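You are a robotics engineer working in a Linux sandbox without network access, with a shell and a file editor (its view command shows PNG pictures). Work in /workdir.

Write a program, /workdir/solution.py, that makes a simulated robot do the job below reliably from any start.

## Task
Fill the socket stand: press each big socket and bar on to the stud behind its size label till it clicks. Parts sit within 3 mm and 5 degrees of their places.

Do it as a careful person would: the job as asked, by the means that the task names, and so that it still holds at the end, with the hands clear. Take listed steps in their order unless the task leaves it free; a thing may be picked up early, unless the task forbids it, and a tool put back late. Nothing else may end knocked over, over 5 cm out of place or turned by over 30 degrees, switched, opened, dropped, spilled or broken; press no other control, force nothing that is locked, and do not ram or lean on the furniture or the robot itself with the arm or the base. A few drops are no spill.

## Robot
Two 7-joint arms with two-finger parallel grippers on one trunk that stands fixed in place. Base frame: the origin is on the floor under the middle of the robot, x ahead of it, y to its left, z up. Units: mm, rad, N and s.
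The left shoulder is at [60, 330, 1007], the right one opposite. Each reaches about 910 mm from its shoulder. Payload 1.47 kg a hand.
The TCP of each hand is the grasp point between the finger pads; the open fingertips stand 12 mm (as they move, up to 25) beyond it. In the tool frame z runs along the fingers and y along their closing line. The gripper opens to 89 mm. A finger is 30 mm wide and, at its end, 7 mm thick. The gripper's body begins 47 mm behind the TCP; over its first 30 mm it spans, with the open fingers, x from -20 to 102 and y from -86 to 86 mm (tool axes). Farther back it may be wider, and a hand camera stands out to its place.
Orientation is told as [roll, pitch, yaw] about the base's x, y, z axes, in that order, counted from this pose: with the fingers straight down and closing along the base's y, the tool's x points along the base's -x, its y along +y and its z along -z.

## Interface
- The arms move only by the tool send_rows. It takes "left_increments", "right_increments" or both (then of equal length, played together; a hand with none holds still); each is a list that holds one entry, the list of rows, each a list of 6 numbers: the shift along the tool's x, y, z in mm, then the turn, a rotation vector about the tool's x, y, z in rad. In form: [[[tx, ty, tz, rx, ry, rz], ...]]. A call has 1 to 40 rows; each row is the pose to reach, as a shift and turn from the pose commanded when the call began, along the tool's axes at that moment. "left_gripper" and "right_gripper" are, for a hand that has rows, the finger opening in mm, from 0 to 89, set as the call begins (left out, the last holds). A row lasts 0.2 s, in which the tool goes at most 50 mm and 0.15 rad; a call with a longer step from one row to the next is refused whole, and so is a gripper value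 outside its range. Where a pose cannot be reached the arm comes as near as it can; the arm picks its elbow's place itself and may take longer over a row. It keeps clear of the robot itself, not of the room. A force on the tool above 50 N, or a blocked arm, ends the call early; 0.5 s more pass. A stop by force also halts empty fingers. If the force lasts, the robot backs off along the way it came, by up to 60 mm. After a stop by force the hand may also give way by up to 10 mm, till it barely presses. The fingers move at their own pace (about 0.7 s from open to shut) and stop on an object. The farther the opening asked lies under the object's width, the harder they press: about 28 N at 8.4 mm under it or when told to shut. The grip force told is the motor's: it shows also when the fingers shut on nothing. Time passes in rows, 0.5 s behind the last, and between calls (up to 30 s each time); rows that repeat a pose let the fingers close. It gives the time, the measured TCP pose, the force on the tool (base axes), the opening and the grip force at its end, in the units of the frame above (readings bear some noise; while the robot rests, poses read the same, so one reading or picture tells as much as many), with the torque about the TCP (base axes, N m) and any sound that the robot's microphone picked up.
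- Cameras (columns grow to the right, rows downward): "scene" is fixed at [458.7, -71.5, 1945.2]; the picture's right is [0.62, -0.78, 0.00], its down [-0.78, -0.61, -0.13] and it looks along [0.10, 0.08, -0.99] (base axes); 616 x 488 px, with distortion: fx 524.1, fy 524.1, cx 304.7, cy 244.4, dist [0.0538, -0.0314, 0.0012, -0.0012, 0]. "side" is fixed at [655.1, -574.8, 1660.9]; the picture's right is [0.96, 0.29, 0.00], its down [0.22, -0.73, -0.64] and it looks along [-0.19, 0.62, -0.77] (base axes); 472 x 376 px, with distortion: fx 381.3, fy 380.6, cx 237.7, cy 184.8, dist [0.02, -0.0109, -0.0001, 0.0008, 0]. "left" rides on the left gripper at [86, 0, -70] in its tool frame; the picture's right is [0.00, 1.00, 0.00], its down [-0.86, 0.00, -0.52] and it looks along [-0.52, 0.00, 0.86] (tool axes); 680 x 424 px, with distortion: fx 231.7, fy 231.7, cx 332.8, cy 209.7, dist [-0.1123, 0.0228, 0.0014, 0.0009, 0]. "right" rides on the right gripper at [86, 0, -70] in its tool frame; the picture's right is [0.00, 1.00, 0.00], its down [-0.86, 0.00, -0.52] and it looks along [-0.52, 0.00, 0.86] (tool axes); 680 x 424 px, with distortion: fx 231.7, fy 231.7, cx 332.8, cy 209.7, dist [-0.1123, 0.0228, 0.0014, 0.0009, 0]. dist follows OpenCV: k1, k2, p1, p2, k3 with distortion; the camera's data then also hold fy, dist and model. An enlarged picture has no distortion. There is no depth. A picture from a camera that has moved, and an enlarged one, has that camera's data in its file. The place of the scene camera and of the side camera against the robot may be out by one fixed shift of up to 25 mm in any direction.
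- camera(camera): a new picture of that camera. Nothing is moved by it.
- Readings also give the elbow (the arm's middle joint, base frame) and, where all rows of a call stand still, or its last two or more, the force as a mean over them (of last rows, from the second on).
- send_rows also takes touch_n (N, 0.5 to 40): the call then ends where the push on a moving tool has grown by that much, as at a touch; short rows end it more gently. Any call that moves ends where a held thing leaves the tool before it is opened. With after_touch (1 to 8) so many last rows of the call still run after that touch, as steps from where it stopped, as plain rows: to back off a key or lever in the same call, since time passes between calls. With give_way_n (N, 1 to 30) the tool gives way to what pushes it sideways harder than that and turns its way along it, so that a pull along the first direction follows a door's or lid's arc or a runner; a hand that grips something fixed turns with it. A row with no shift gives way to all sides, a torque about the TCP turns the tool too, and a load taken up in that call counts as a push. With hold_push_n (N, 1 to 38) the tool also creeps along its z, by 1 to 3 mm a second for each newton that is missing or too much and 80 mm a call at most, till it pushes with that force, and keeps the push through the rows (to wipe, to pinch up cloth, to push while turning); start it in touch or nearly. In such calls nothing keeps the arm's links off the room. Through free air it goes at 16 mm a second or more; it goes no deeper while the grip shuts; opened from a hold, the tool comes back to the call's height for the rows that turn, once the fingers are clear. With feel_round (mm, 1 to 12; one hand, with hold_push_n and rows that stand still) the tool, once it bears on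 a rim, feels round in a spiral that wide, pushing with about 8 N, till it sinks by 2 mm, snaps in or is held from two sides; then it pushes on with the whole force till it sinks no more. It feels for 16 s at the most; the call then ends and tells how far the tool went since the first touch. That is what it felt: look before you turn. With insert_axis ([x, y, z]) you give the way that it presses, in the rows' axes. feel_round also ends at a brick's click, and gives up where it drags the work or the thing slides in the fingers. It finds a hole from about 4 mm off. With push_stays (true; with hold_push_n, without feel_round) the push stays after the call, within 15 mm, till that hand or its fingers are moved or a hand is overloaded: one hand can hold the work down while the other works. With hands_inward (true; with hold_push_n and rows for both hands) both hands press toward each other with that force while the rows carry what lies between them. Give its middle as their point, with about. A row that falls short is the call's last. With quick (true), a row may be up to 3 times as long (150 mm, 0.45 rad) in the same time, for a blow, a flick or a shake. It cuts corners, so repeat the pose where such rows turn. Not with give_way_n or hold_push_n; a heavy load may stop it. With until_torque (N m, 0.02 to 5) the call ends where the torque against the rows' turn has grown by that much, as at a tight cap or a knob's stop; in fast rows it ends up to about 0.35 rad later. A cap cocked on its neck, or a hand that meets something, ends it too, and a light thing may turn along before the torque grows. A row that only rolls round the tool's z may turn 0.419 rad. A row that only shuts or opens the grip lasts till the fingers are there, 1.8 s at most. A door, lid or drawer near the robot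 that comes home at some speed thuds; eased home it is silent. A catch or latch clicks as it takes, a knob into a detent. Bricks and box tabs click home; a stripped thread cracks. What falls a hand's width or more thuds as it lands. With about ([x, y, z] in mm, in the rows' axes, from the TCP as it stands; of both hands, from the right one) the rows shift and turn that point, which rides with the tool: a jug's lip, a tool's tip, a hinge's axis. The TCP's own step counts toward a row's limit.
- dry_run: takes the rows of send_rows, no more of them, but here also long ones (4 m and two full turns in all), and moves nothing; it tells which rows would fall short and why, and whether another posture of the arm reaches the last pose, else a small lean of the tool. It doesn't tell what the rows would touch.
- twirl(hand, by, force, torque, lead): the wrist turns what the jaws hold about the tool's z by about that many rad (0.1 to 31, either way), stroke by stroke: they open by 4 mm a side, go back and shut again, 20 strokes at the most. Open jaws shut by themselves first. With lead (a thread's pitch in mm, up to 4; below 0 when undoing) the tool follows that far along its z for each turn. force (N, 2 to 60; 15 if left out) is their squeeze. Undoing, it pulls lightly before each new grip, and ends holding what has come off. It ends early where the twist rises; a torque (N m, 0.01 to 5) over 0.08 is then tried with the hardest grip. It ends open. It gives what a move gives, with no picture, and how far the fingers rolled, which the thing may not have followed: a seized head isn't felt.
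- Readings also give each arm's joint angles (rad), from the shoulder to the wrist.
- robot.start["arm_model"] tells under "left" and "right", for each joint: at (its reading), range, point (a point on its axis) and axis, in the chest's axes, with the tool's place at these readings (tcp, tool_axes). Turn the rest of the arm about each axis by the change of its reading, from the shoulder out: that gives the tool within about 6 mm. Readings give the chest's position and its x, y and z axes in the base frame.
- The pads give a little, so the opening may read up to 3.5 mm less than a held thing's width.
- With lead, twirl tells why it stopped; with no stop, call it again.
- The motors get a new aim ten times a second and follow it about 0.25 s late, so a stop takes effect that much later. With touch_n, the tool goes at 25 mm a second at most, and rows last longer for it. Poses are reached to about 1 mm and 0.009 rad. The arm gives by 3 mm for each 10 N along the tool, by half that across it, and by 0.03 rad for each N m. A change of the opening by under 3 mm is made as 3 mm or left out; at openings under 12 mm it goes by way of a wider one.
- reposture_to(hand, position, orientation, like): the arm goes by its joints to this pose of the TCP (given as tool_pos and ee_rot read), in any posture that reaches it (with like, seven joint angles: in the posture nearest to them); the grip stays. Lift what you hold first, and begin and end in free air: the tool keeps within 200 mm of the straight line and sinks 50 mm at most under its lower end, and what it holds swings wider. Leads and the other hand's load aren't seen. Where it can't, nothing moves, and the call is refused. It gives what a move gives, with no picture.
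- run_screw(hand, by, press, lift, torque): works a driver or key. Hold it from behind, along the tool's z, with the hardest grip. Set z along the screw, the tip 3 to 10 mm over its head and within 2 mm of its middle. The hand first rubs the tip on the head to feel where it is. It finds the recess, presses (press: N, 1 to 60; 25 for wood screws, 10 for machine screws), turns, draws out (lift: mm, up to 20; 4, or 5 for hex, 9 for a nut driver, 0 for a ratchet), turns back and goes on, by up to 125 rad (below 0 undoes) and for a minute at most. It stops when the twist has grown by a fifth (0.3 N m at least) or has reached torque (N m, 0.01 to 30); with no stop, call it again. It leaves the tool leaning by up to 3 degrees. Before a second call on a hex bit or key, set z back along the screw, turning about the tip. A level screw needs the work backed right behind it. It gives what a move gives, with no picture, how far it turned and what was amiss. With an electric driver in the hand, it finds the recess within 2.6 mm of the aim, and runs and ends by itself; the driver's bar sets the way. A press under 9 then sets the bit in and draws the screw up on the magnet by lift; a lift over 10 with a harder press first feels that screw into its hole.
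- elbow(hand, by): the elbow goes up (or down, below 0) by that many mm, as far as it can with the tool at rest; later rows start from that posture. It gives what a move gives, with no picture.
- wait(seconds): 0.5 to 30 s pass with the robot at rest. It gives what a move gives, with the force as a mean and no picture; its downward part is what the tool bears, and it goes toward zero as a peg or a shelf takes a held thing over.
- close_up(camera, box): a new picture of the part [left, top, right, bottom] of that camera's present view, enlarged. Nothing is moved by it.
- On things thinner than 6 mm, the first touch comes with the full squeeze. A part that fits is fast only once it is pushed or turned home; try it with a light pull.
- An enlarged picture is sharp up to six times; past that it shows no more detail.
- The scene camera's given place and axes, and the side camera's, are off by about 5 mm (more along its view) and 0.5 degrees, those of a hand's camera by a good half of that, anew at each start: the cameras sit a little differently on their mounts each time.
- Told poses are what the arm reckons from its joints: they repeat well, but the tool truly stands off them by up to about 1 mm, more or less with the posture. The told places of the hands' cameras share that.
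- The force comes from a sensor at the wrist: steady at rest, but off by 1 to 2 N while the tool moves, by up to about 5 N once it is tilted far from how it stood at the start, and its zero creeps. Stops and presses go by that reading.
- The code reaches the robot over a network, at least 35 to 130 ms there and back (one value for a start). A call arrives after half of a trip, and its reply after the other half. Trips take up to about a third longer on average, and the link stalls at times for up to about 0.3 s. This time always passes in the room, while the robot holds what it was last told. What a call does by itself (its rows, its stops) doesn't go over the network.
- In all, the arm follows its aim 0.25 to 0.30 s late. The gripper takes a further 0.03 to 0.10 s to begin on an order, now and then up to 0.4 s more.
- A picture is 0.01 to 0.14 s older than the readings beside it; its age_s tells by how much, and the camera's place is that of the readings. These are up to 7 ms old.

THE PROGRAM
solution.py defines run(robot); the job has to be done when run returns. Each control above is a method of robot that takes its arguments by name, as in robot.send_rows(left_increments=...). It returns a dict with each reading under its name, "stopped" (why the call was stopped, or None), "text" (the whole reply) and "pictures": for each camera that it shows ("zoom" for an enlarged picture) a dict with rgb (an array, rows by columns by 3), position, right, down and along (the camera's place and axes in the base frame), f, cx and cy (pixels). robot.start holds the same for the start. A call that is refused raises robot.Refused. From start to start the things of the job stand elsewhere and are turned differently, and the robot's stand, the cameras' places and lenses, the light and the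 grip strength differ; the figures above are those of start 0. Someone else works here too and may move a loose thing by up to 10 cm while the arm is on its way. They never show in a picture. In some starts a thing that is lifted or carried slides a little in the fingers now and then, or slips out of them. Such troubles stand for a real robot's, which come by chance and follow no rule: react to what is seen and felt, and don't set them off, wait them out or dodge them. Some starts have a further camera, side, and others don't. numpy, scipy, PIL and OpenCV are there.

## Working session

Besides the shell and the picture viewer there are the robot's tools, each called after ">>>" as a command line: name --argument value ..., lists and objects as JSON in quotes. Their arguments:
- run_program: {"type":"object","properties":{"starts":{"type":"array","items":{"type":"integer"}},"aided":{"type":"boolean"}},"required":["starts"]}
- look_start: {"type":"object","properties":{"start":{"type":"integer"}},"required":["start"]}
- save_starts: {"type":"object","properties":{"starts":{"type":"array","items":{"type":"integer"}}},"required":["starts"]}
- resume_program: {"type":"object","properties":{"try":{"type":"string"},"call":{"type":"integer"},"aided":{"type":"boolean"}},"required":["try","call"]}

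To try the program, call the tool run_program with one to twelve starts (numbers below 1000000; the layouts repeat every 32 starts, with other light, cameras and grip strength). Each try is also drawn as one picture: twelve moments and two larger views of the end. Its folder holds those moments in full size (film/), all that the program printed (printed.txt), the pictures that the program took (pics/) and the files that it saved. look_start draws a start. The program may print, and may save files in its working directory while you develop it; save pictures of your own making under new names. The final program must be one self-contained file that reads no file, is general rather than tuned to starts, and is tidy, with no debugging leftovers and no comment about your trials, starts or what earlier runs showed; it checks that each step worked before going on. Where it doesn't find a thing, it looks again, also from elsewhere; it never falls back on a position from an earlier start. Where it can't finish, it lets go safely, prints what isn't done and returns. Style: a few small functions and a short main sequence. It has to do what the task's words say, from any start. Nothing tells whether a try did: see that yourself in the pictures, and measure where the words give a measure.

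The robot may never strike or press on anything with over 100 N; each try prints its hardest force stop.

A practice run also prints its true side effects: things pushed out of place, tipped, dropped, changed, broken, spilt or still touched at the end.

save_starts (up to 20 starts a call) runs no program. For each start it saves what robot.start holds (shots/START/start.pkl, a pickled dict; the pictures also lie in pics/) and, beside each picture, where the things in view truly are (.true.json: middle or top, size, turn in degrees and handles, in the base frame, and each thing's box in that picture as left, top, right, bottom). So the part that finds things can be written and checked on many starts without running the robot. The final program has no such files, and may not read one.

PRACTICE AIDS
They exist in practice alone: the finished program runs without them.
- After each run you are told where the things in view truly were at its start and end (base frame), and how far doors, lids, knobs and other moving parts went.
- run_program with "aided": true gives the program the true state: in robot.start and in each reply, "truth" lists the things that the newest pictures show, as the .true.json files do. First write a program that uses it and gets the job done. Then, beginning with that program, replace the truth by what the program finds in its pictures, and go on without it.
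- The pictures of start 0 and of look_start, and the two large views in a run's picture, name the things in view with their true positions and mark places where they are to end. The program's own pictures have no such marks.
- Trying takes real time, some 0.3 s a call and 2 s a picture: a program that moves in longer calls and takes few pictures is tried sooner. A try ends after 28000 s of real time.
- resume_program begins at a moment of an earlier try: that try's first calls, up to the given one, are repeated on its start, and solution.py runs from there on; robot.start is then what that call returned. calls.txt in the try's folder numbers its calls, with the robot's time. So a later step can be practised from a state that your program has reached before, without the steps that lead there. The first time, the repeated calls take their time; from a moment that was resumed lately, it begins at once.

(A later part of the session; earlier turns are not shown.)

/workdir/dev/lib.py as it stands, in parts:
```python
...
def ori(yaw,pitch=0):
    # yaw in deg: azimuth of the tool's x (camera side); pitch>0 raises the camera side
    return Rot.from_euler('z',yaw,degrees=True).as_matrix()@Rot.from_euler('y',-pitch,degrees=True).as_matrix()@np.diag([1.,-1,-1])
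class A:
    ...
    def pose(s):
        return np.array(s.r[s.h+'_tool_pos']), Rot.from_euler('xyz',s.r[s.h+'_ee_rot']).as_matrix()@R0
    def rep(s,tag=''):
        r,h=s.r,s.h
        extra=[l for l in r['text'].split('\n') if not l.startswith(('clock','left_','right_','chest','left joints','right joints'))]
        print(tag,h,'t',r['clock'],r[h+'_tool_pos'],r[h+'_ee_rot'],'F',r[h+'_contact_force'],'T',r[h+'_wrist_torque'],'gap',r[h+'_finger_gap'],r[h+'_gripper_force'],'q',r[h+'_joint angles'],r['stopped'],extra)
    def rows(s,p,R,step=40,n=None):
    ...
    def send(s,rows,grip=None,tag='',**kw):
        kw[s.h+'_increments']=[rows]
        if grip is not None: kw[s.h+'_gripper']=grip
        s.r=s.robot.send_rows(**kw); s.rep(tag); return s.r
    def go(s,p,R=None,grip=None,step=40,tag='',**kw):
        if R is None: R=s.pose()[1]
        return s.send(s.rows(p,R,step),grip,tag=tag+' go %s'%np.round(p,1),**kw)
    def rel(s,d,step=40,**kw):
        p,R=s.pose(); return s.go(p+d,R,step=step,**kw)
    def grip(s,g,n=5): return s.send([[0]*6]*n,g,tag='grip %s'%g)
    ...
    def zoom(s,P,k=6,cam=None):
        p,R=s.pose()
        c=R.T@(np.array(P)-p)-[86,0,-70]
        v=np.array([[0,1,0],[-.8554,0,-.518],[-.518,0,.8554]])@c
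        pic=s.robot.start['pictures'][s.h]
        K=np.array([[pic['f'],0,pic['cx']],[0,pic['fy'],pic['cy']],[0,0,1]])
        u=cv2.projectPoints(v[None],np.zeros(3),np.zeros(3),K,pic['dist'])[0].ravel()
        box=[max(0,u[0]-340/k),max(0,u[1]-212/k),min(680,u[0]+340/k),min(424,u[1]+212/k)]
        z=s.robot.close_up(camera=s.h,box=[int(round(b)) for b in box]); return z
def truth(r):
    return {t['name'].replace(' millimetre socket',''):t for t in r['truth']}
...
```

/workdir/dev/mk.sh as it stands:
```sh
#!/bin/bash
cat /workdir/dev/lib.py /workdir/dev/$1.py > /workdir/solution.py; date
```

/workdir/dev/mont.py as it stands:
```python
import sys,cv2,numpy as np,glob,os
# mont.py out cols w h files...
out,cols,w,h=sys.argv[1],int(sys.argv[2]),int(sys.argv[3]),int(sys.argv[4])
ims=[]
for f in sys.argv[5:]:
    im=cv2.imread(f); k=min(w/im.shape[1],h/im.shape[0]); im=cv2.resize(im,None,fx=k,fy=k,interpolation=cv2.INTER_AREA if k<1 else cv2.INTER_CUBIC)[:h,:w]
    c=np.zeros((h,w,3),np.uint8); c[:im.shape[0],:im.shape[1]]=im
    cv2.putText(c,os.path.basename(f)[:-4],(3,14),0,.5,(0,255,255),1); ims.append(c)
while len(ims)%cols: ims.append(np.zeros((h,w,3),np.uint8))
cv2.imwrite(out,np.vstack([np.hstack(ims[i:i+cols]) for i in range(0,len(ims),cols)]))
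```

```bash
cd /workdir; d=$(ls -d runs/* | tail -1); cut -c1-420 $d/printed.txt | sed 's/ q \[[^]]*\]//' | head -42; ls $d/pics | grep png | tr '\n' ' '
```

```text
 go [ 450  200 1150] left t 3.2 [450.1, 199.8, 1149.8] [0.007, 0.0, 1.569] F [0.0, 0.2, 0.1] T [-0.02, 0.0, 0.0] gap 88.7 0.0 None []
 go [ 450  200 1150] left t 6.4 [449.8, 200.0, 1150.4] [0.0, 0.009, -3.14] F [0.0, -0.2, 0.2] T [0.02, 0.0, 0.0] gap 88.7 0.0 None []
 go [505 170 980] left t 8.1 [504.7, 169.7, 979.7] [-0.002, -0.005, 3.14] F [0.2, -0.1, 0.5] T [0.01, 0.04, 0.0] gap 88.7 0.1 None []
grip 89 left t 9.7 [504.8, 169.8, 979.8] [0.0, -0.004, 3.14] F [-0.1, 0.2, 0.2] T [-0.02, -0.02, 0.0] gap 88.7 0.0 None []
 go [505 170 935] left t 10.7 [505.6, 170.0, 935.6] [0.0, -0.004, 3.141] F [0.2, 0.0, 0.2] T [-0.01, 0.02, 0.0] gap 88.7 0.1 None []
touch go [505 170 905] left t 14.0 [505.3, 170.1, 912.4] [0.0, -0.004, 3.141] F [-0.2, 0.2, 0.7] T [0.0, 0.01, 0.0] gap 88.7 0.3 stopped in row 14 (left hand): the force on the tool changed by as much as was asked; the commanded pose now lies on the row's line, as far along as the tool got ["stopped in row 14 (left hand): the force on the tool changed by as much as 
 go [505 170 945] left t 14.8 [504.6, 170.2, 944.3] [0.0, -0.002, 3.14] F [0.3, 0.1, 0.0] T [0.0, 0.04, 0.0] gap 88.7 0.1 None []
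grip 60 left t 16.6 [504.6, 170.1, 944.9] [0.002, -0.002, 3.142] F [-0.1, 0.0, 0.3] T [0.0, -0.01, 0.0] gap 60.0 0.0 None []
 go [505 170 935] left t 17.5 [505.0, 169.8, 935.4] [0.002, -0.002, 3.142] F [0.0, 0.2, 0.3] T [-0.04, -0.01, 0.0] gap 60.0 0.0 None []
touch go [505 170 905] left t 19.9 [504.8, 170.3, 921.0] [0.0, -0.002, 3.142] F [0.0, 0.1, 0.6] T [-0.01, -0.01, 0.01] gap 60.0 0.2 stopped in row 9 (left hand): the force on the tool changed by as much as was asked; the commanded pose now lies on the row's line, as far along as the tool got ["stopped in row 9 (left hand): the force on the tool changed by as much as
 go [505 170 945] left t 20.7 [504.5, 169.6, 944.9] [0.0, -0.002, 3.142] F [0.1, 0.1, 0.1] T [-0.02, 0.02, 0.01] gap 60.0 0.1 None []
grip 45 left t 22.5 [504.7, 169.5, 945.2] [0.002, -0.002, 3.14] F [-0.1, 0.0, 0.0] T [0.01, -0.01, 0.0] gap 44.8 0.1 None []
 go [505 170 935] left t 23.3 [505.0, 170.3, 935.1] [0.002, -0.002, 3.142] F [0.0, 0.1, 0.2] T [-0.01, -0.01, 0.0] gap 44.8 0.1 None []
touch go [505 170 905] left t 25.6 [505.1, 170.4, 923.7] [0.0, -0.002, 3.142] F [-0.5, 0.1, 0.8] T [0.02, -0.04, 0.01] gap 44.8 0.1 stopped in row 8 (left hand): the force on the tool changed by as much as was asked; the commanded pose now lies on the row's line, as far along as the tool got ["stopped in row 8 (left hand): the force on the tool changed by as much as 
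 go [505 170 945] left t 26.4 [505.1, 169.8, 944.4] [0.002, -0.002, 3.142] F [0.0, -0.1, 0.2] T [0.02, 0.0, 0.0] gap 44.8 0.1 None []
grip 30 left t 28.2 [505.2, 169.5, 944.7] [0.002, -0.002, 3.14] F [0.0, 0.3, 0.2] T [-0.04, 0.0, 0.01] gap 30.0 0.1 None []
 go [505 170 935] left t 29.0 [505.3, 170.3, 935.0] [0.002, -0.002, 3.142] F [0.1, 0.4, 0.3] T [-0.05, 0.01, 0.0] gap 30.0 0.0 None []
touch go [505 170 905] left t 31.2 [505.0, 170.2, 924.8] [0.0, -0.002, 3.14] F [0.0, 0.4, 0.9] T [-0.03, 0.02, 0.0] gap 30.0 0.4 stopped in row 8 (left hand): the force on the tool changed by as much as was asked; the commanded pose now lies on the row's line, as far along as the tool got ["stopped in row 8 (left hand): the force on the tool changed by as much as was 
 go [505 170 945] left t 32.0 [504.6, 169.9, 944.6] [0.002, 0.0, 3.142] F [0.0, 0.0, 0.1] T [0.0, 0.0, 0.0] gap 30.0 0.1 None []
grip 15 left t 33.8 [504.7, 169.8, 944.9] [0.002, 0.0, 3.14] F [0.0, 0.2, 0.3] T [-0.04, 0.0, -0.01] gap 14.8 0.2 None []
 go [505 170 935] left t 34.6 [504.8, 170.5, 935.6] [0.002, 0.0, 3.14] F [0.3, 0.2, 0.1] T [-0.03, 0.04, 0.0] gap 14.8 0.0 None []
touch go [505 170 905] left t 36.7 [505.1, 170.1, 925.3] [0.0, -0.002, 3.14] F [-0.1, 0.5, 1.0] T [-0.05, 0.01, 0.02] gap 14.8 0.1 stopped in row 8 (left hand): the force on the tool changed by as much as was asked; the commanded pose now lies on the row's line, as far along as the tool got ["stopped in row 8 (left hand): the force on the tool changed by as much as w
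 go [505 170 945] left t 37.5 [505.0, 170.1, 944.4] [0.002, 0.0, 3.142] F [-0.2, 0.2, 0.5] T [-0.02, -0.02, -0.02] gap 14.8 0.0 None []
 go [ 600  200 1150] left t 39.4 [600.7, 200.0, 1150.7] [0.002, 0.0, 3.14] F [0.0, 0.2, 0.2] T [-0.03, 0.0, -0.01] gap 14.8 0.1 None []
 go [ 680  200 1150] left t 42.8 [679.7, 199.0, 1149.0] [-0.749, 1.566, 2.391] F [-0.9, 0.0, 1.8] T [0.01, 0.26, 0.01] gap 14.8 0.0 None []
grip 89 left t 45.0 [679.7, 199.3, 1149.7] [-0.824, 1.566, 2.318] F [-0.9, 0.1, 1.9] T [0.01, 0.28, -0.01] gap 88.7 0.1 None []
grip 45 left t 47.2 [679.8, 199.3, 1149.7] [-0.829, 1.566, 2.312] F [-1.0, 0.2, 1.8] T [0.0, 0.27, -0.03] gap 45.2 0.1 None []
grip 25 left t 49.2 [679.8, 199.3, 1149.7] [-0.824, 1.565, 2.318] F [-1.0, 0.1, 1.9] T [0.0, 0.28, -0.01] gap 25.3 0.0 None []
 go [ 680  200 1150] left t 52.6 [680.2, 200.0, 1150.1] [-1.574, 0.0, 1.571] F [-1.1, 0.2, 1.8] T [0.0, 0.25, -0.03] gap 25.3 0.1 None []
 go [ 680  200 1150] left t 56.0 [680.4, 200.2, 1150.3] [0.436, 1.571, -2.704] F [-0.9, 0.4, 2.0] T [0.02, 0.28, -0.06] gap 25.3 0.0 None []
 go [ 600  200 1150] left t 59.3 [598.6, 199.4, 1151.3] [0.003, 0.007, 3.137] F [-0.2, 0.7, 0.8] T [-0.09, -0.04, 0.01] gap 25.3 0.1 None []
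 go [ 518.  304. 1000.] left t 61.1 [516.8, 304.4, 998.8] [-0.003, -0.007, -3.138] F [0.1, 0.4, 0.1] T [-0.05, 0.01, 0.01] gap 45.2 0.1 None []
 go [ 518.  304. 1000.] left t 62.0 [518.4, 304.4, 1000.0] [0.004, -0.003, -3.136] F [0.0, 0.5, 0.0] T [-0.06, -0.01, 0.01] gap 45.2 0.0 None []
 go [518. 304. 941.] left t 65.0 [518.2, 304.3, 941.0] [-0.002, 0.002, 3.138] F [0.0, 0.8, 0.0] T [-0.12, 0.0, 0.01] gap 45.2 0.2 None []
grip 0 left t 66.8 [518.0, 304.4, 941.1] [-0.002, 0.002, 3.138] F [0.0, 0.8, 0.2] T [-0.09, 0.0, 0.01] gap 26.4 28.0 None []
 go [ 518.  304. 1020.] left t 68.3 [517.9, 304.0, 1020.1] [-0.002, 0.002, 3.138] F [0.1, 0.8, -1.1] T [-0.12, 0.0, -0.01] gap 26.4 27.8 None []
 go [ 612.1  -40.1 1020. ] left t 71.4 [613.1, -40.1, 1020.9] [0.005, -0.002, -2.95] F [0.0, 0.7, -0.6] T [-0.09, 0.0, 0.0] gap 26.4 27.9 None []
 go [612.1 -40.1 980. ] left t 72.4 [612.4, -40.3, 979.8] [-0.005, 0.0, -2.951] F [0.0, 0.8, -0.6] T [-0.11, 0.0, 0.01] gap 26.4 27.8 None []
 go [612.1 -40.1 980. ] left t 73.3 [611.7, -39.2, 979.1] [0.0, 0.003, -2.943] F [-0.2, 0.5, -1.1] T [-0.07, -0.04, 0.01] gap 26.4 27.5 None []
{'name': 'short nineteen millimetre socket', 'centre': [612.0, -39.0, 957.0], 'size': [26.0, 26.0, 38.0], 'yaw': -83.0, 'tilt': 0, 'foot_top_z': [938.0, 976.0]}
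 go [611.7 -39.2 976.1] left t 74.7 [611.8, -39.5, 976.3] [0.0, 0.003, -2.943] F [0.0, 0.6, -0.8] T [-0.09, -0.02, 0.0] gap 26.4 27.5 None []
 go [611.8 -39.5 973.3] left t 75.9 [612.3, -39.8, 973.8] [0.002, 0.003, -2.943] F [0.1, 0.4, -0.6] T [-0.05, 0.0, 0.02] gap 26.4 28.1 None []
000_left.png 000_right.png 000_scene.png 000_side.png 034_zoom.png 035_left.png 037_zoom.png 038_left.png 041_zoom.png 042_left.png 044_zoom.png 045_zoom.png 046_zoom.png 053_left.png 057_left.png 059_left.png 060_zoom.png 065_left.png 066_zoom.png 077_zoom.png 079_zoom.png 083_left.png 
```

```bash
cd /workdir/runs/006_start0/pics; python3 /workdir/dev/mont.py /workdir/tmp/a.png 3 616 488 034_zoom.png 037_zoom.png 041_zoom.png 044_zoom.png 045_zoom.png 046_zoom.png;  python3 /workdir/dev/mont.py /workdir/tmp/b.png 3 600 374 053_left.png 057_left.png 059_left.png 060_zoom.png 065_left.png 066_zoom.png 077_zoom.png 079_zoom.png 083_left.png; grep -i -c click ../printed.txt; tail -18 ../calls.txt
```

```text
0
51 72.4 s send_rows
52 73.3 s send_rows
53 73.4 s camera
54 73.5 s close_up
55 74.7 s send_rows
56 75.9 s send_rows
57 77.3 s send_rows
58 78.7 s send_rows
59 79.9 s send_rows
60 81.2 s send_rows
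61 82.6 s send_rows
62 83.8 s send_rows
63 83.8 s close_up
64 86.5 s send_rows
65 86.5 s close_up
66 89.8 s send_rows
67 91.0 s send_rows
68 91.1 s camera
```

View /workdir/tmp/a.png

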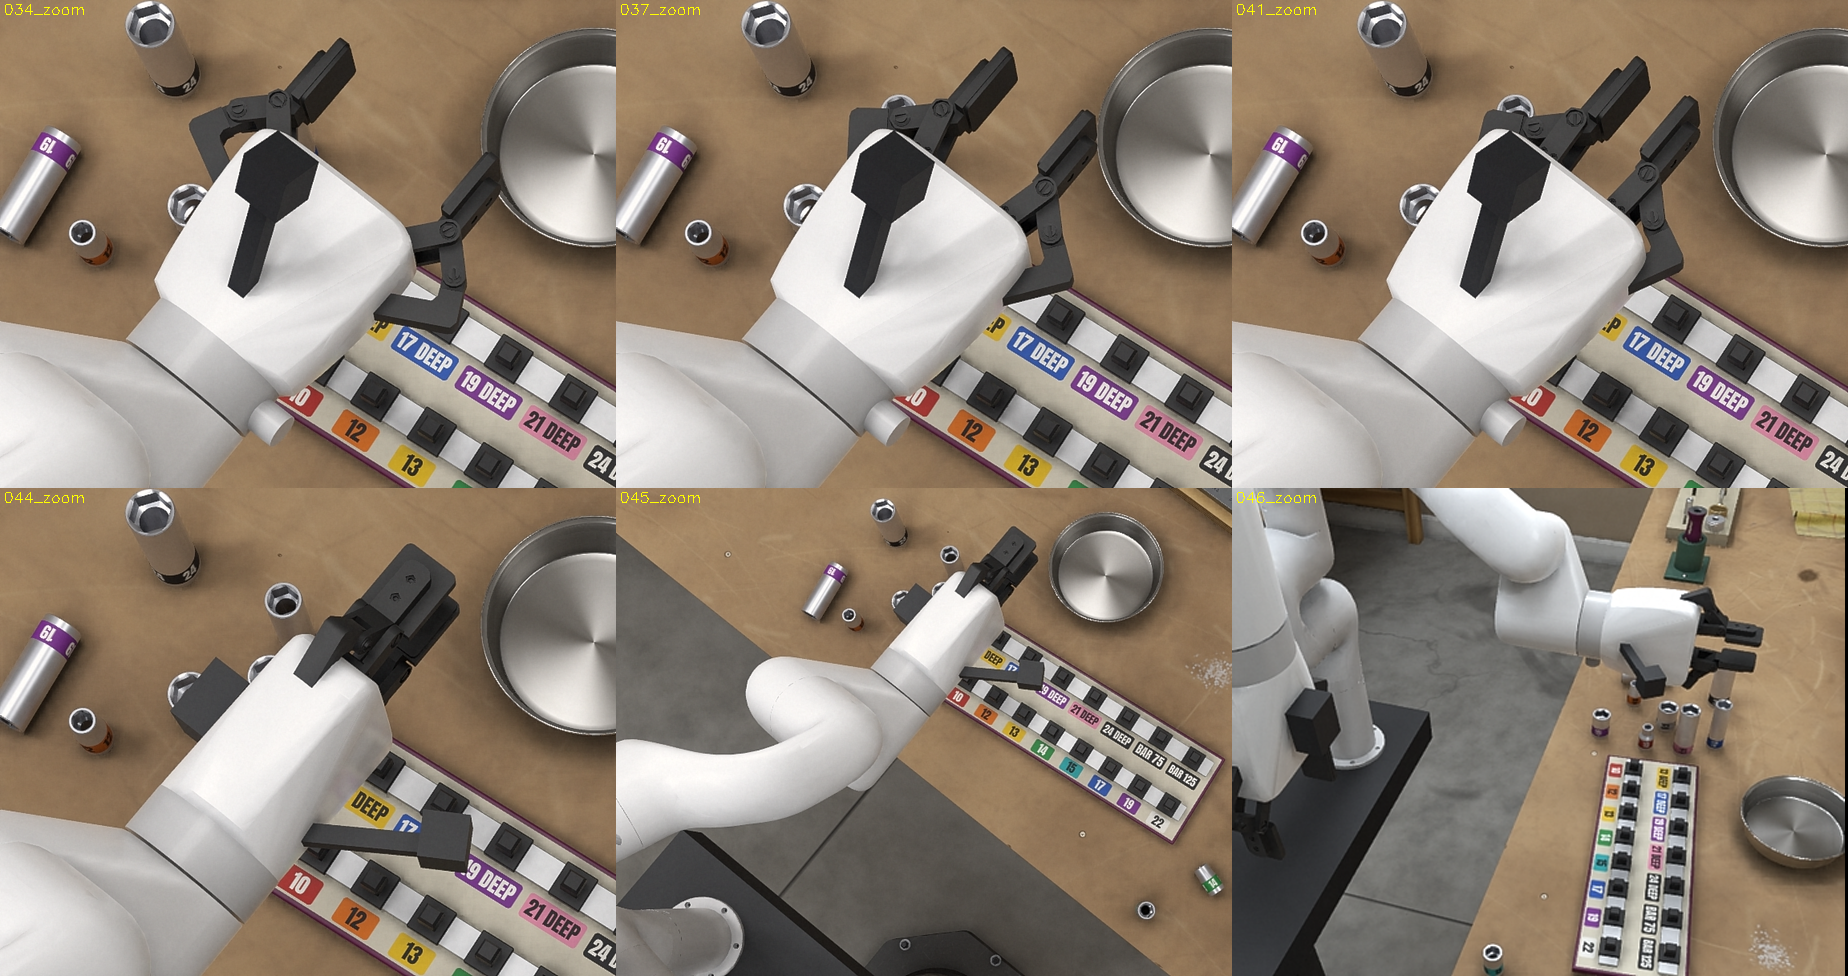

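View /workdir/tmp/b.png

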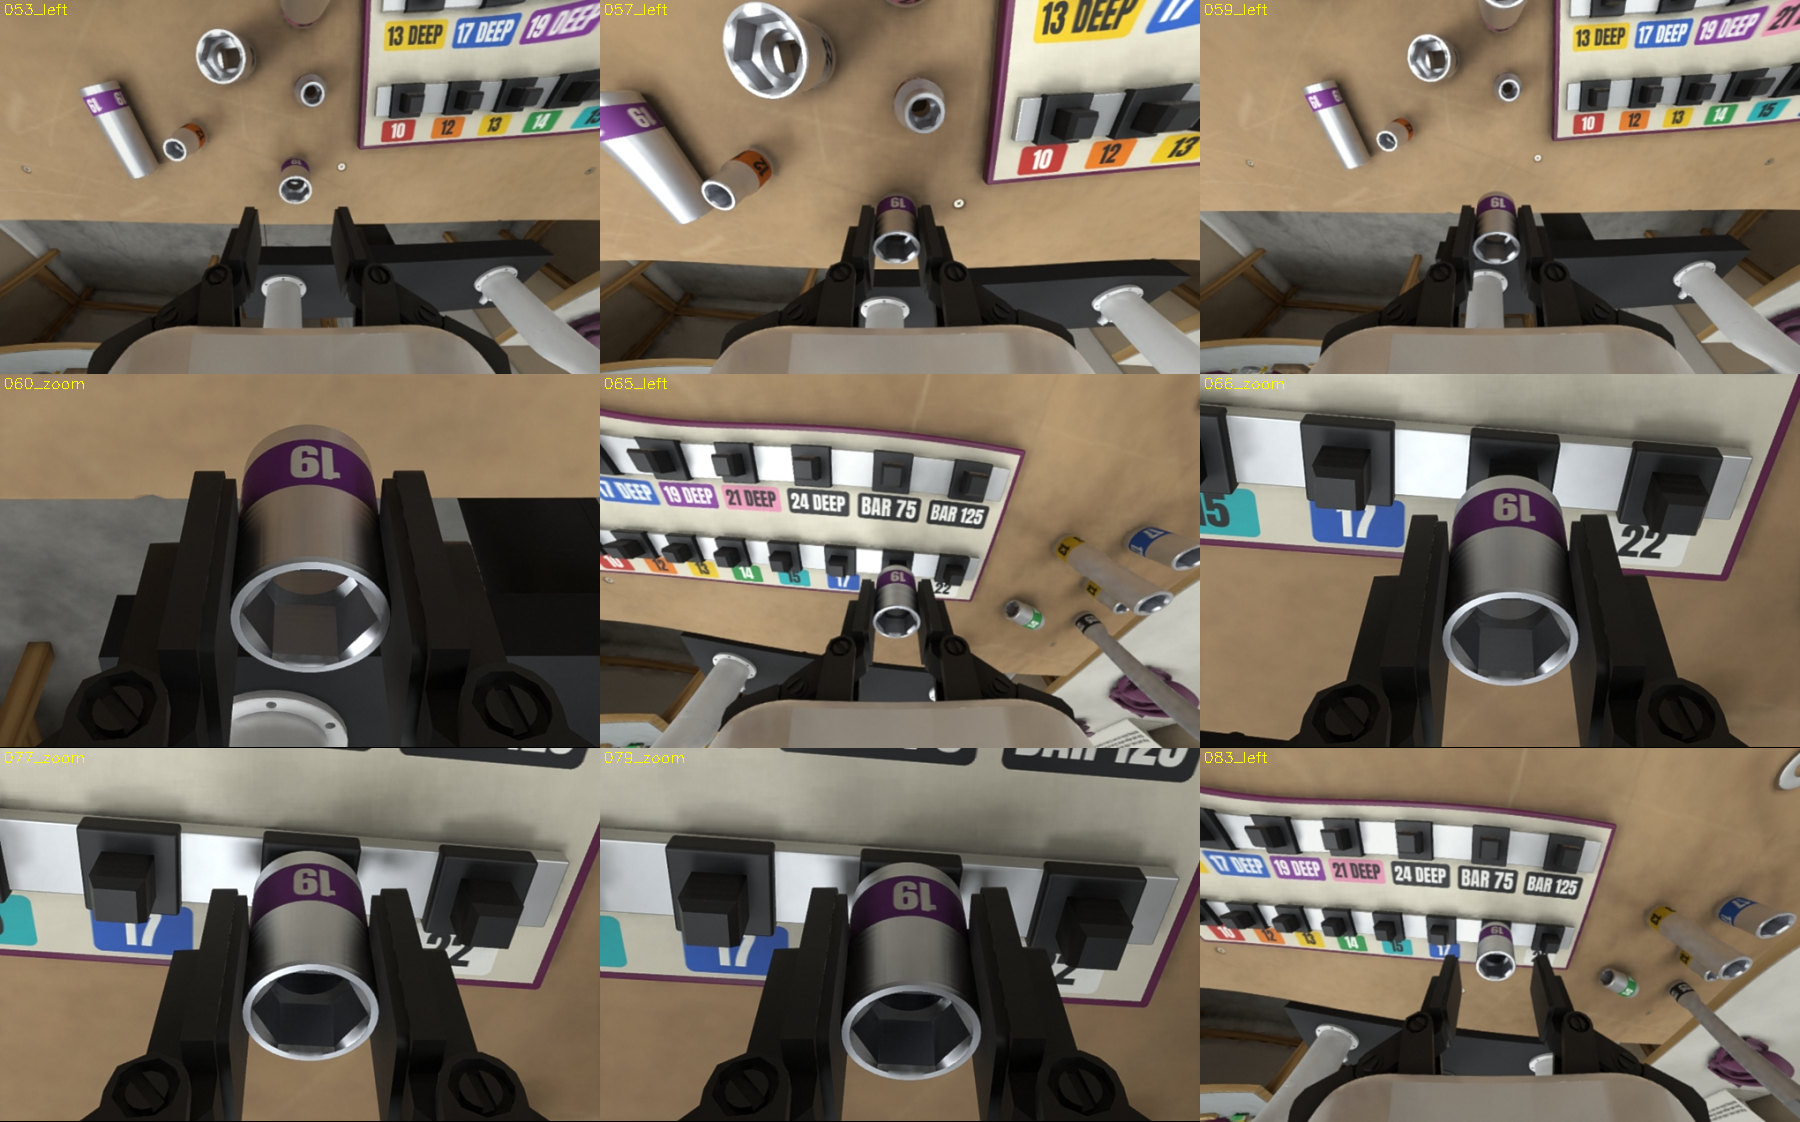

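```bash
cd /workdir; sed -i "s/extra=\[l for l in r\['text'\].split('\\\\n') if not l.startswith(('clock','left_','right_','chest','left joints','right joints'))\]/extra={k:v for k,v in r.items() if k not in ('text','truth','pictures','stopped','clock') and not k.startswith(('chest','left joints','right joints','stopped')) and k.split('_',1)[-1] not in ('tool_pos','ee_rot','contact_force','wrist_torque','finger_gap','gripper_force','joint angles','elbow')}/" dev/lib.py; sed -i "s/,'q',r\[h+'_joint angles'\],r\['stopped'\],extra/,(r['stopped'] or '')[:70],extra/" dev/lib.py; grep -n extra dev/lib.py; cat > dev/e3.py <<'E'
def run(robot):
    L=A(robot,'left')
    L.r=robot.wait(seconds=.5)
    L.rel([0,0,-24],step=2,touch_n=30); print(L.r['text'])
    z=L.zoom(L.pose()[0]-[0,0,30],3); print(truth(z)['short nineteen'])
    L.send([[0]*6]*10,hold_push_n=36,tag='push'); print(L.r['text'])
    z=L.zoom(L.pose()[0]-[0,0,30],3); print(truth(z)['short nineteen'])
    for i in range(12):
        L.rel([0,0,2],step=1)
        if i%3==2: z=L.zoom(L.pose()[0]-[0,0,30],3); print(truth(z)['short nineteen'],truth(z)['socket stand'])
E
dev/mk.sh e3
```

```text
15:        extra={k:v for k,v in r.items() if k not in ('text','truth','pictures','stopped','clock') and not k.startswith(('chest','left joints','right joints','stopped')) and k.split('_',1)[-1] not in ('tool_pos','ee_rot','contact_force','wrist_torque','finger_gap','gripper_force','joint angles','elbow')}
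16:        print(tag,h,'t',r['clock'],r[h+'_tool_pos'],r[h+'_ee_rot'],'F',r[h+'_contact_force'],'T',r[h+'_wrist_torque'],'gap',r[h+'_finger_gap'],r[h+'_gripper_force'],(r['stopped'] or '')[:70],extra)
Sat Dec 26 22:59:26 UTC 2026
```

>>> resume_program --try "runs/006_start0" --call 54 --aided true

```text
start 0: the program crashed; ended at 78 s after 2 calls; force stops 0; side effects: ss short19 is still touched; picture: runs/007_start0/film.png
truly, at the start (base frame, mm): socket stand middle [626.0, 72.0, 916.0], turned -84.0 degrees; short ten millimetre socket middle [589.0, 294.0, 919.0], turned -76.0 degrees; short twelve millimetre socket middle [553.0, 392.0, 919.0], turned -72.0 degrees; short thirteen millimetre socket middle [621.0, -245.0, 919.0], turned -71.0 degrees; short fourteen millimetre socket middle [574.0, -182.0, 911.0], turned 74.0 degrees; short fifteen millimetre socket middle [493.0, -142.0, 919.0], turned -128.0 degrees; short seventeen millimetre socket middle [675.0, -254.0, 919.0], turned -133.0 degrees; short nineteen millimetre socket middle [518.0, 304.0, 919.0], turned -95.0 degrees; short twenty-two millimetre socket middle [611.0, 349.0, 919.0], turned -86.0 degrees; deep thirteen millimetre socket middle [652.0, -185.0, 938.0], turned -87.0 degrees; deep seventeen millimetre socket middle [688.0, 326.0, 938.0], turned -91.0 degrees; deep nineteen millimetre socket middle [561.0, 450.0, 913.0], turned -49.0 degrees; deep twenty-one millimetre socket middle [644.0, 300.0, 938.0], turned -84.0 degrees; deep twenty-four millimetre socket middle [681.0, 430.0, 938.0], turned -94.0 degrees; short half-inch bar middle [762.0, -290.0, 937.0], turned -75.0 degrees; long half-inch bar middle [572.0, -272.0, 962.0], turned -64.0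 degrees
truly, at the end (base frame, mm): socket stand middle [626.0, 72.0, 916.0], turned -84.0 degrees; short ten millimetre socket middle [589.0, 294.0, 919.0], turned -76.0 degrees; short twelve millimetre socket middle [553.0, 392.0, 919.0], turned -72.0 degrees; short thirteen millimetre socket middle [621.0, -245.0, 919.0], turned -71.0 degrees; short fourteen millimetre socket middle [574.0, -182.0, 911.0], turned 74.0 degrees; short fifteen millimetre socket middle [493.0, -142.0, 919.0], turned -128.0 degrees; short seventeen millimetre socket middle [675.0, -254.0, 919.0], turned -133.0 degrees; short nineteen millimetre socket middle [612.0, -40.0, 939.0], turned -83.0 degrees; short twenty-two millimetre socket middle [611.0, 349.0, 919.0], turned -86.0 degrees; deep thirteen millimetre socket middle [652.0, -185.0, 938.0], turned -87.0 degrees; deep seventeen millimetre socket middle [688.0, 326.0, 938.0], turned -91.0 degrees; deep nineteen millimetre socket middle [561.0, 450.0, 913.0], turned -49.0 degrees; deep twenty-one millimetre socket middle [644.0, 300.0, 938.0], turned -84.0 degrees; deep twenty-four millimetre socket middle [681.0, 430.0, 938.0], turned -94.0 degrees; short half-inch bar middle [762.0, -290.0, 937.0], turned -75.0 degrees; long half-inch bar middle [572.0, -272.0, 962.0], turned -64.0 degrees
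 go [611.7 -39.5 955.6] left t 77.6 [611.8, -40.2, 961.0] [0.003, 0.009, -2.943] F [-1.7, 1.6, 7.2] T [-0.06, 0.0, 0.01] gap 26.4 28.2  {'heard': 'snap'}
clock: 77.6
left_tool_pos: [611.8, -40.2, 961.0]
left_ee_rot: [0.003, 0.009, -2.943]
left_contact_force: [-1.7, 1.6, 7.2]
left_wrist_torque: [-0.06, 0.0, 0.01]
left_finger_gap: 26.4
left_gripper_force: 28.2
left_joint angles: [0.565, 0.74, 0.049, 1.002, -0.037, 1.395, 0.806]
left_elbow: [258.2, 201.1, 1187.8]
right_tool_pos: [337.1, -198.5, 1185.2]
right_ee_rot: [0.0, 0.0, -0.001]
right_contact_force: [-1.1, 0.6, -0.1]
right_wrist_torque: [-0.08, -0.16, 0.01]
right_finger_gap: 88.7
right_gripper_force: 0.0
right_joint angles: [1.169, -0.569, -0.442, 1.855, -0.237, 1.805, -2.405]
right_elbow: [35.0, -447.1, 1279.0]
left joints allow a turn about the tool's z of: [4.014, -2.443]
chest position: [-0.1, 0.1, 1006.8]
chest axes: [[1.0, 0.0, 0.0002], [0.0, 1.0, 0.0], [-0.0002, 0.0, 1.0]]
heard: snap
Traceback (most recent call last):
  File "solution.py", line 62, in run
    z=L.zoom(L.pose()[0]-[0,0,30],3); print(truth(z)['short nineteen'])
  File "solution.py", line 42, in zoom
    pic=s.robot.start['pictures'][s.h]
        ~~~~~~~~~~~~~~~~~~~~~~~~~^^^^^
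KeyError: 'left'
```

```bash
cd /workdir; d=$(ls -d runs/* | tail -1); cut -c1-420 $d/printed.txt | head -48; ls $d/pics | grep png | tr '\n' ' '
```

```text
 go [611.7 -39.5 955.6] left t 77.6 [611.8, -40.2, 961.0] [0.003, 0.009, -2.943] F [-1.7, 1.6, 7.2] T [-0.06, 0.0, 0.01] gap 26.4 28.2  {'heard': 'snap'}
clock: 77.6
left_tool_pos: [611.8, -40.2, 961.0]
left_ee_rot: [0.003, 0.009, -2.943]
left_contact_force: [-1.7, 1.6, 7.2]
left_wrist_torque: [-0.06, 0.0, 0.01]
left_finger_gap: 26.4
left_gripper_force: 28.2
left_joint angles: [0.565, 0.74, 0.049, 1.002, -0.037, 1.395, 0.806]
left_elbow: [258.2, 201.1, 1187.8]
right_tool_pos: [337.1, -198.5, 1185.2]
right_ee_rot: [0.0, 0.0, -0.001]
right_contact_force: [-1.1, 0.6, -0.1]
right_wrist_torque: [-0.08, -0.16, 0.01]
right_finger_gap: 88.7
right_gripper_force: 0.0
right_joint angles: [1.169, -0.569, -0.442, 1.855, -0.237, 1.805, -2.405]
right_elbow: [35.0, -447.1, 1279.0]
left joints allow a turn about the tool's z of: [4.014, -2.443]
chest position: [-0.1, 0.1, 1006.8]
chest axes: [[1.0, 0.0, 0.0002], [0.0, 1.0, 0.0], [-0.0002, 0.0, 1.0]]
heard: snap
Traceback (most recent call last):
  File "solution.py", line 62, in run
    z=L.zoom(L.pose()[0]-[0,0,30],3); print(truth(z)['short nineteen'])
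  File "solution.py", line 42, in zoom
    pic=s.robot.start['pictures'][s.h]
        ~~~~~~~~~~~~~~~~~~~~~~~~~^^^^^
KeyError: 'left'
067_zoom.png 
```

```bash
cd /workdir; python3 - <<'E'
s=open('dev/lib.py').read()
s=s.replace("""        pic=s.robot.start['pictures'][s.h]
        K=np""","""        pic=dict(f=231.7,fy=231.7,cx=332.8,cy=209.7,dist=np.array([-0.1123, 0.0228, 0.0014, 0.0009, 0]))
        K=np""").replace("box=[int(round(b)) for b in box]); return z","box=[int(round(b)) for b in box]); z.get('heard') and print('HEARD',z['heard']); return z")
open('dev/lib.py','w').write(s)
E
cat > dev/e3.py <<'E'
def run(robot):
    L=A(robot,'left')
    L.r=robot.wait(seconds=.5)
    rep=L.rep
    for dx,dy,da in [(1,0,0),(2,0,0),(3,0,0),(0,1,0),(0,2,0),(0,3,0),(1.5,1.5,0),(0,0,4),(0,0,8),(0,0,12),(0,0,18),(0,0,30),(1,1,6),(0,0,0)]:
        L.rep=lambda *a:None
        R=ori(10.5+da); p=np.array([611.5+dx,-40+dy,979])
        L.go(p,R); L.go(p,R)
        L.rep=rep
        L.rel([0,0,-12],step=1.5,touch_n=7,tag=str((dx,dy,da)))
        z=L.zoom(L.pose()[0]-[0,0,30],3); t=truth(z); print('   ',t['short nineteen']['centre'],t['short nineteen']['yaw'],t['short nineteen']['tilt'],t['socket stand']['centre'],t['socket stand']['yaw'])
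        L.rep=lambda *a:None
        L.rel([0,0,979-L.pose()[0][2]],step=3)
    L.rep=rep
    L.rel([0,0,-24],step=2,touch_n=30)
    for i in range(12):
        L.rel([0,0,2],step=1)
        if i%3==2: z=L.zoom(L.pose()[0]-[0,0,30],3); t=truth(z);print('   ',t['short nineteen']['centre'],t['short nineteen']['yaw'],t['short nineteen']['tilt'],t['socket stand']['centre'],t['socket stand']['tilt'])
E
dev/mk.sh e3
```

```text
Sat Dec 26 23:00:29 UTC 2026
```

>>> resume_program --try "runs/006_start0" --call 54 --aided true

```text
start 0: the program ran to its end; ended at 170 s after 88 calls; force stops 0; side effects: ss short19 is still touched; picture: runs/008_start0/film.png
truly, at the start (base frame, mm): socket stand middle [626.0, 72.0, 916.0], turned -84.0 degrees; short ten millimetre socket middle [589.0, 294.0, 919.0], turned -76.0 degrees; short twelve millimetre socket middle [553.0, 392.0, 919.0], turned -72.0 degrees; short thirteen millimetre socket middle [621.0, -245.0, 919.0], turned -71.0 degrees; short fourteen millimetre socket middle [574.0, -182.0, 911.0], turned 74.0 degrees; short fifteen millimetre socket middle [493.0, -142.0, 919.0], turned -128.0 degrees; short seventeen millimetre socket middle [675.0, -254.0, 919.0], turned -133.0 degrees; short nineteen millimetre socket middle [518.0, 304.0, 919.0], turned -95.0 degrees; short twenty-two millimetre socket middle [611.0, 349.0, 919.0], turned -86.0 degrees; deep thirteen millimetre socket middle [652.0, -185.0, 938.0], turned -87.0 degrees; deep seventeen millimetre socket middle [688.0, 326.0, 938.0], turned -91.0 degrees; deep nineteen millimetre socket middle [561.0, 450.0, 913.0], turned -49.0 degrees; deep twenty-one millimetre socket middle [644.0, 300.0, 938.0], turned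 -84.0 degrees; deep twenty-four millimetre socket middle [681.0, 430.0, 938.0], turned -94.0 degrees; short half-inch bar middle [762.0, -290.0, 937.0], turned -75.0 degrees; long half-inch bar middle [572.0, -272.0, 962.0], turned -64.0 degrees
truly, at the end (base frame, mm): socket stand middle [626.0, 72.0, 916.0], turned -84.0 degrees; short ten millimetre socket middle [589.0, 294.0, 919.0], turned -76.0 degrees; short twelve millimetre socket middle [553.0, 392.0, 919.0], turned -72.0 degrees; short thirteen millimetre socket middle [621.0, -245.0, 919.0], turned -71.0 degrees; short fourteen millimetre socket middle [574.0, -182.0, 911.0], turned 74.0 degrees; short fifteen millimetre socket middle [493.0, -142.0, 919.0], turned -128.0 degrees; short seventeen millimetre socket middle [675.0, -254.0, 919.0], turned -133.0 degrees; short nineteen millimetre socket middle [611.0, -40.0, 963.0], turned -90.0 degrees; short twenty-two millimetre socket middle [611.0, 349.0, 919.0], turned -86.0 degrees; deep thirteen millimetre socket middle [652.0, -185.0, 938.0], turned -87.0 degrees; deep seventeen millimetre socket middle [688.0, 326.0, 938.0], turned -91.0 degrees; deep nineteen millimetre socket middle [561.0, 450.0, 913.0], turned -49.0 degrees; deep twenty-one millimetre socket middle [644.0, 300.0, 938.0], turned -84.0 degrees; deep twenty-four millimetre socket middle [681.0, 430.0, 938.0], turned -94.0 degrees; short half-inch bar middle [762.0, -290.0, 937.0], turned -75.0 degrees; long half-inch bar middle [572.0, -272.0, 962.0], turned -64.0 degrees
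84.0
(1, 1, 6) go [612.3 -39.2 967.4] left t 144.9 [612.1, -39.7, 969.4] [0.007, -0.002, -2.861] F [0.0, -1.8, 2.3] T [-0.23, -0.03, 0.0] gap 26.0 27.7  {}
    [612.0, -40.0, 948.0] -84.0 1 [626.0, 72.0, 916.0] -84.0
(0, 0, 0) go [611.4 -40.3 967.1] left t 150.4 [611.5, -40.3, 968.9] [0.002, 0.01, -2.96] F [1.5, -1.1, 2.5] T [-0.19, -0.13, 0.0] gap 26.0 28.3  {}
    [612.0, -40.0, 948.0] -90.0 0 [626.0, 72.0, 916.0] -84.0
 go [611.4 -39.5 952.8] left t 155.1 [612.1, -40.0, 963.0] [0.005, 0.015, -2.957] F [-0.6, 0.9, 10.5] T [-0.07, -0.01, 0.1] gap 26.0 28.5  {}
 go [612.1 -40.  965. ] left t 156.1 [612.1, -40.0, 963.0] [0.005, 0.015, -2.957] F [-0.2, 0.9, 9.2] T [-0.07, -0.04, 0.09] gap 26.0 27.5  {}
 go [612.1 -40.  965. ] left t 157.1 [612.1, -40.0, 963.0] [0.004, 0.014, -2.957] F [0.7, 0.4, 7.0] T [-0.12, -0.1, 0.07] gap 26.0 28.1  {}
 go [612.1 -40.  965. ] left t 158.3 [612.2, -40.0, 963.0] [0.004, 0.014, -2.958] F [1.8, -0.4, 4.6] T [-0.13, -0.12, 0.05] gap 26.0 27.5  {}
    [612.0, -40.0, 948.0] -90.0 0 [626.0, 72.0, 916.0] 0
 go [612.2 -40.  965. ] left t 159.6 [612.2, -40.0, 963.0] [0.002, 0.012, -2.958] F [2.6, -1.0, 2.2] T [-0.15, -0.16, 0.03] gap 26.0 28.6  {}
 go [612.2 -40.  965. ] left t 160.8 [611.9, -40.4, 963.4] [0.002, 0.012, -2.96] F [2.9, -1.3, 0.3] T [-0.14, -0.19, 0.01] gap 26.0 28.0  {}
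 go [611.9 -40.4 965.4] left t 162.1 [611.0, -39.5, 964.8] [-0.002, 0.007, -2.96] F [-0.2, 0.6, -0.9] T [-0.09, -0.03, 0.01] gap 26.0 27.9  {}
    [611.0, -40.0, 950.0] -90.0 3 [626.0, 72.0, 916.0] 0
 go [611.  -39.5 966.8] left t 163.3 [611.1, -39.8, 966.8] [-0.002, 0.007, -2.96] F [-0.3, 0.5, -1.1] T [-0.08, -0.06, 0.01] gap 26.0 28.4  {}
 go [611.1 -39.8 968.8] left t 164.6 [611.1, -39.6, 968.7] [-0.002, 0.007, -2.96] F [-0.2, 0.5, -1.1] T [-0.07, -0.04, -0.01] gap 26.0 27.9  {}
 go [611.1 -39.6 970.7] left t 165.8 [610.9, -39.7, 970.7] [-0.002, 0.007, -2.96] F [-0.3, 0.7, -1.1] T [-0.11, -0.06, 0.0] gap 26.0 27.7  {}
    [611.0, -40.0, 956.0] -90.0 3 [626.0, 72.0, 916.0] 0
 go [610.9 -39.7 972.7] left t 167.1 [611.0, -39.9, 973.7] [-0.002, 0.007, -2.96] F [-0.3, 0.7, -1.1] T [-0.1, -0.05, 0.0] gap 26.0 28.0  {}
 go [611.  -39.9 975.7] left t 168.3 [611.3, -40.0, 975.0] [-0.002, 0.007, -2.96] F [-0.4, 0.5, -1.1] T [-0.07, -0.07, 0.0] gap 26.0 27.7  {}
 go [611.3 -40.  977. ] left t 169.5 [611.0, -40.0, 977.5] [-0.002, 0.007, -2.96] F [-0.3, 0.4, -0.9] T [-0.06, -0.06, 0.0] gap 26.0 28.2  {}
    [611.0, -40.0, 963.0] -90.0 3 [626.0, 72.0, 916.0] 0
```

```bash
cd /workdir; d=$(ls -d runs/* | tail -1); cut -c1-420 $d/printed.txt | head -28; ls $d/pics | grep png | tr '\n' ' '
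```

```text
(1, 0, 0) go [612.4 -40.5 966.9] left t 78.4 [612.2, -40.6, 969.5] [-0.005, 0.0, -2.955] F [-0.8, 0.9, 3.3] T [-0.1, 0.09, 0.0] gap 26.4 27.3  {}
    [612.0, -40.0, 947.0] -84.0 1 [626.0, 72.0, 916.0] -84.0
(2, 0, 0) go [614.1 -40.6 967.9] left t 83.9 [613.9, -40.1, 969.5] [0.005, -0.004, -2.965] F [-0.8, 0.9, 2.7] T [-0.05, 0.05, 0.01] gap 26.4 27.6  {}
    [614.0, -40.0, 948.0] -86.0 5 [626.0, 72.0, 916.0] -84.0
(3, 0, 0) go [614.2 -39.5 966.3] left t 89.2 [614.3, -40.6, 969.4] [-0.005, -0.002, -2.957] F [-0.2, 0.3, 3.0] T [-0.03, 0.05, 0.01] gap 26.4 27.5  {}
    [614.0, -40.0, 947.0] -86.0 5 [626.0, 72.0, 916.0] -84.0
(0, 1, 0) go [611.8 -39.4 966.9] left t 94.8 [612.2, -39.8, 969.8] [0.005, 0.005, -2.957] F [1.6, -1.2, 3.0] T [-0.11, -0.05, 0.0] gap 26.0 28.2  {}
    [613.0, -40.0, 948.0] -88.0 2 [626.0, 72.0, 916.0] -84.0
(0, 2, 0) go [611.5 -37.9 966.3] left t 100.6 [611.5, -39.6, 970.0] [0.009, 0.003, -2.958] F [0.7, -2.6, 3.2] T [-0.2, -0.04, 0.01] gap 26.0 28.1  {}
    [612.0, -40.0, 949.0] -89.0 1 [626.0, 72.0, 916.0] -84.0
(0, 3, 0) go [612.1 -36.7 966.3] left t 106.3 [612.1, -36.6, 972.7] [0.003, 0.002, -2.957] F [0.1, 0.3, 0.3] T [-0.07, 0.01, 0.0] gap 26.0 27.7 stopped in row 9 (left hand): the force on the tool changed by as much {}
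    [612.0, -36.0, 952.0] -89.0 1 [626.0, 72.0, 916.0] -84.0
(1.5, 1.5, 0) go [612.7 -39.  967.1] left t 111.4 [612.4, -39.9, 970.0] [0.003, -0.002, -2.958] F [-0.4, -2.2, 2.3] T [-0.19, 0.01, 0.02] gap 26.0 28.0  {}
    [612.0, -40.0, 949.0] -89.0 1 [626.0, 72.0, 916.0] -84.0
(0, 0, 4) go [611.6 -39.3 966.7] left t 116.8 [612.0, -40.1, 968.9] [0.002, -0.002, -2.887] F [1.2, -1.2, 2.7] T [-0.15, -0.09, 0.01] gap 26.0 28.0  {}
    [612.0, -40.0, 948.0] -85.0 1 [626.0, 72.0, 916.0] -84.0
(0, 0, 8) go [611.3 -39.5 967. ] left t 122.3 [611.4, -40.4, 969.1] [-0.002, 0.005, -2.813] F [1.9, -1.1, 2.2] T [-0.2, -0.09, 0.0] gap 26.0 28.0  {}
    [612.0, -40.0, 948.0] -81.0 1 [626.0, 72.0, 916.0] -84.0
(0, 0, 12) go [611.4 -39.8 967.4] left t 127.8 [611.5, -40.4, 969.1] [-0.002, 0.003, -2.752] F [-0.3, 0.8, 2.6] T [-0.11, 0.0, -0.01] gap 26.0 28.2  {}
    [612.0, -40.0, 948.0] -78.0 1 [626.0, 72.0, 916.0] -84.0
(0, 0, 18) go [612.1 -39.9 967.1] left t 133.3 [611.5, -40.4, 969.8] [0.002, -0.002, -2.642] F [-0.5, 0.9, 2.9] T [-0.08, -0.03, -0.01] gap 26.0 27.6  {}
    [612.0, -40.0, 949.0] -72.0 1 [626.0, 72.0, 916.0] -84.0
(0, 0, 30) go [611.7 -40.2 966.8] left t 138.8 [611.5, -40.4, 970.8] [0.0, 0.004, -2.438] F [-1.3, 1.2, 3.6] T [-0.06, 0.04, -0.01] gap 26.0 27.7  {}
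    [612.0, -40.0, 950.0] -60.0 1 [626.0, 72.0, 916.0] -84.0
(1, 1, 6) go [612.3 -39.2 967.4] left t 144.9 [612.1, -39.7, 969.4] [0.007, -0.002, -2.861] F [0.0, -1.8, 2.3] T [-0.23, -0.03, 0.0] gap 26.0 27.7  {}
    [612.0, -40.0, 948.0] -84.0 1 [626.0, 72.0, 916.0] -84.0
(0, 0, 0) go [611.4 -40.3 967.1] left t 150.4 [611.5, -40.3, 968.9] [0.002, 0.01, -2.96] F [1.5, -1.1, 2.5] T [-0.19, -0.13, 0.0] gap 26.0 28.3  {}
    [612.0, -40.0, 948.0] -90.0 0 [626.0, 72.0, 916.0] -84.0
068_zoom.png 074_zoom.png 080_zoom.png 086_zoom.png 092_zoom.png 098_zoom.png 104_zoom.png 109_zoom.png 115_zoom.png 121_zoom.png 127_zoom.png 133_zoom.png 138_zoom.png 144_zoom.png 150_zoom.png 156_zoom.png 161_zoom.png 165_zoom.png 170_zoom.png 
```

```bash
cd /workdir; cat > dev/e4.py <<'E'
def run(robot):
    T=truth(robot.start)
    L=A(robot,'left'); rep=L.rep; quiet=lambda *a:None
    L.rep=quiet
    L.go([450,200,1150],ori(270)); L.go([450,200,1150],ori(0))
    def tr(n):
        z=L.zoom(L.pose()[0]-[0,0,30],3); t=truth(z)[n]; print('   ',t['centre'],t['yaw'],t['tilt'],'tool yaw %.1f'%np.degrees(np.arctan2(*L.pose()[1][1::-1,0])))
    n='short nineteen'; c=T[n]['centre']
    R=ori(T[n]['yaw']+90+11.25)
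    L.go([c[0],c[1],1000],R,grip=45); L.go([c[0],c[1],1000],R)
    L.go([c[0],c[1],945],R,step=10); L.rep=rep; L.grip(0); tr(n)
    for i in range(14):
        L.rel([0,0,-2.5],step=1.3)
        if L.pose()[0][2]<929: break
    tr(n)
    L.rep=quiet; L.grip(45); L.go([c[0],c[1],945],R,step=10); L.go([c[0],c[1],945],R,step=10)
    L.rep=rep; L.grip(0)
    for f in (8,12,16,20,25):
        L.send([[0]*6]*4,hold_push_n=f,tag='push %d'%f)
        if L.pose()[0][2]<932: break
    tr(n)
    L.rep=quiet; L.grip(45); L.go([c[0],c[1],945],R,step=10)
    for da in (-11,-7,-3,0,3,7,11,22):
        z=robot.camera(camera='left'); t=truth(z)[n]; c=t['centre']
        R=ori(t['yaw']+90+11.25+da)
        L.rep=quiet; L.go([c[0],c[1],943],R); L.go([c[0],c[1],943],R); L.rep=rep; print('before',t['yaw'],da); L.grip(0); tr(n); L.rep=quiet; L.grip(45)
E
dev/mk.sh e4
```

```text
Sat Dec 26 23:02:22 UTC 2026
```

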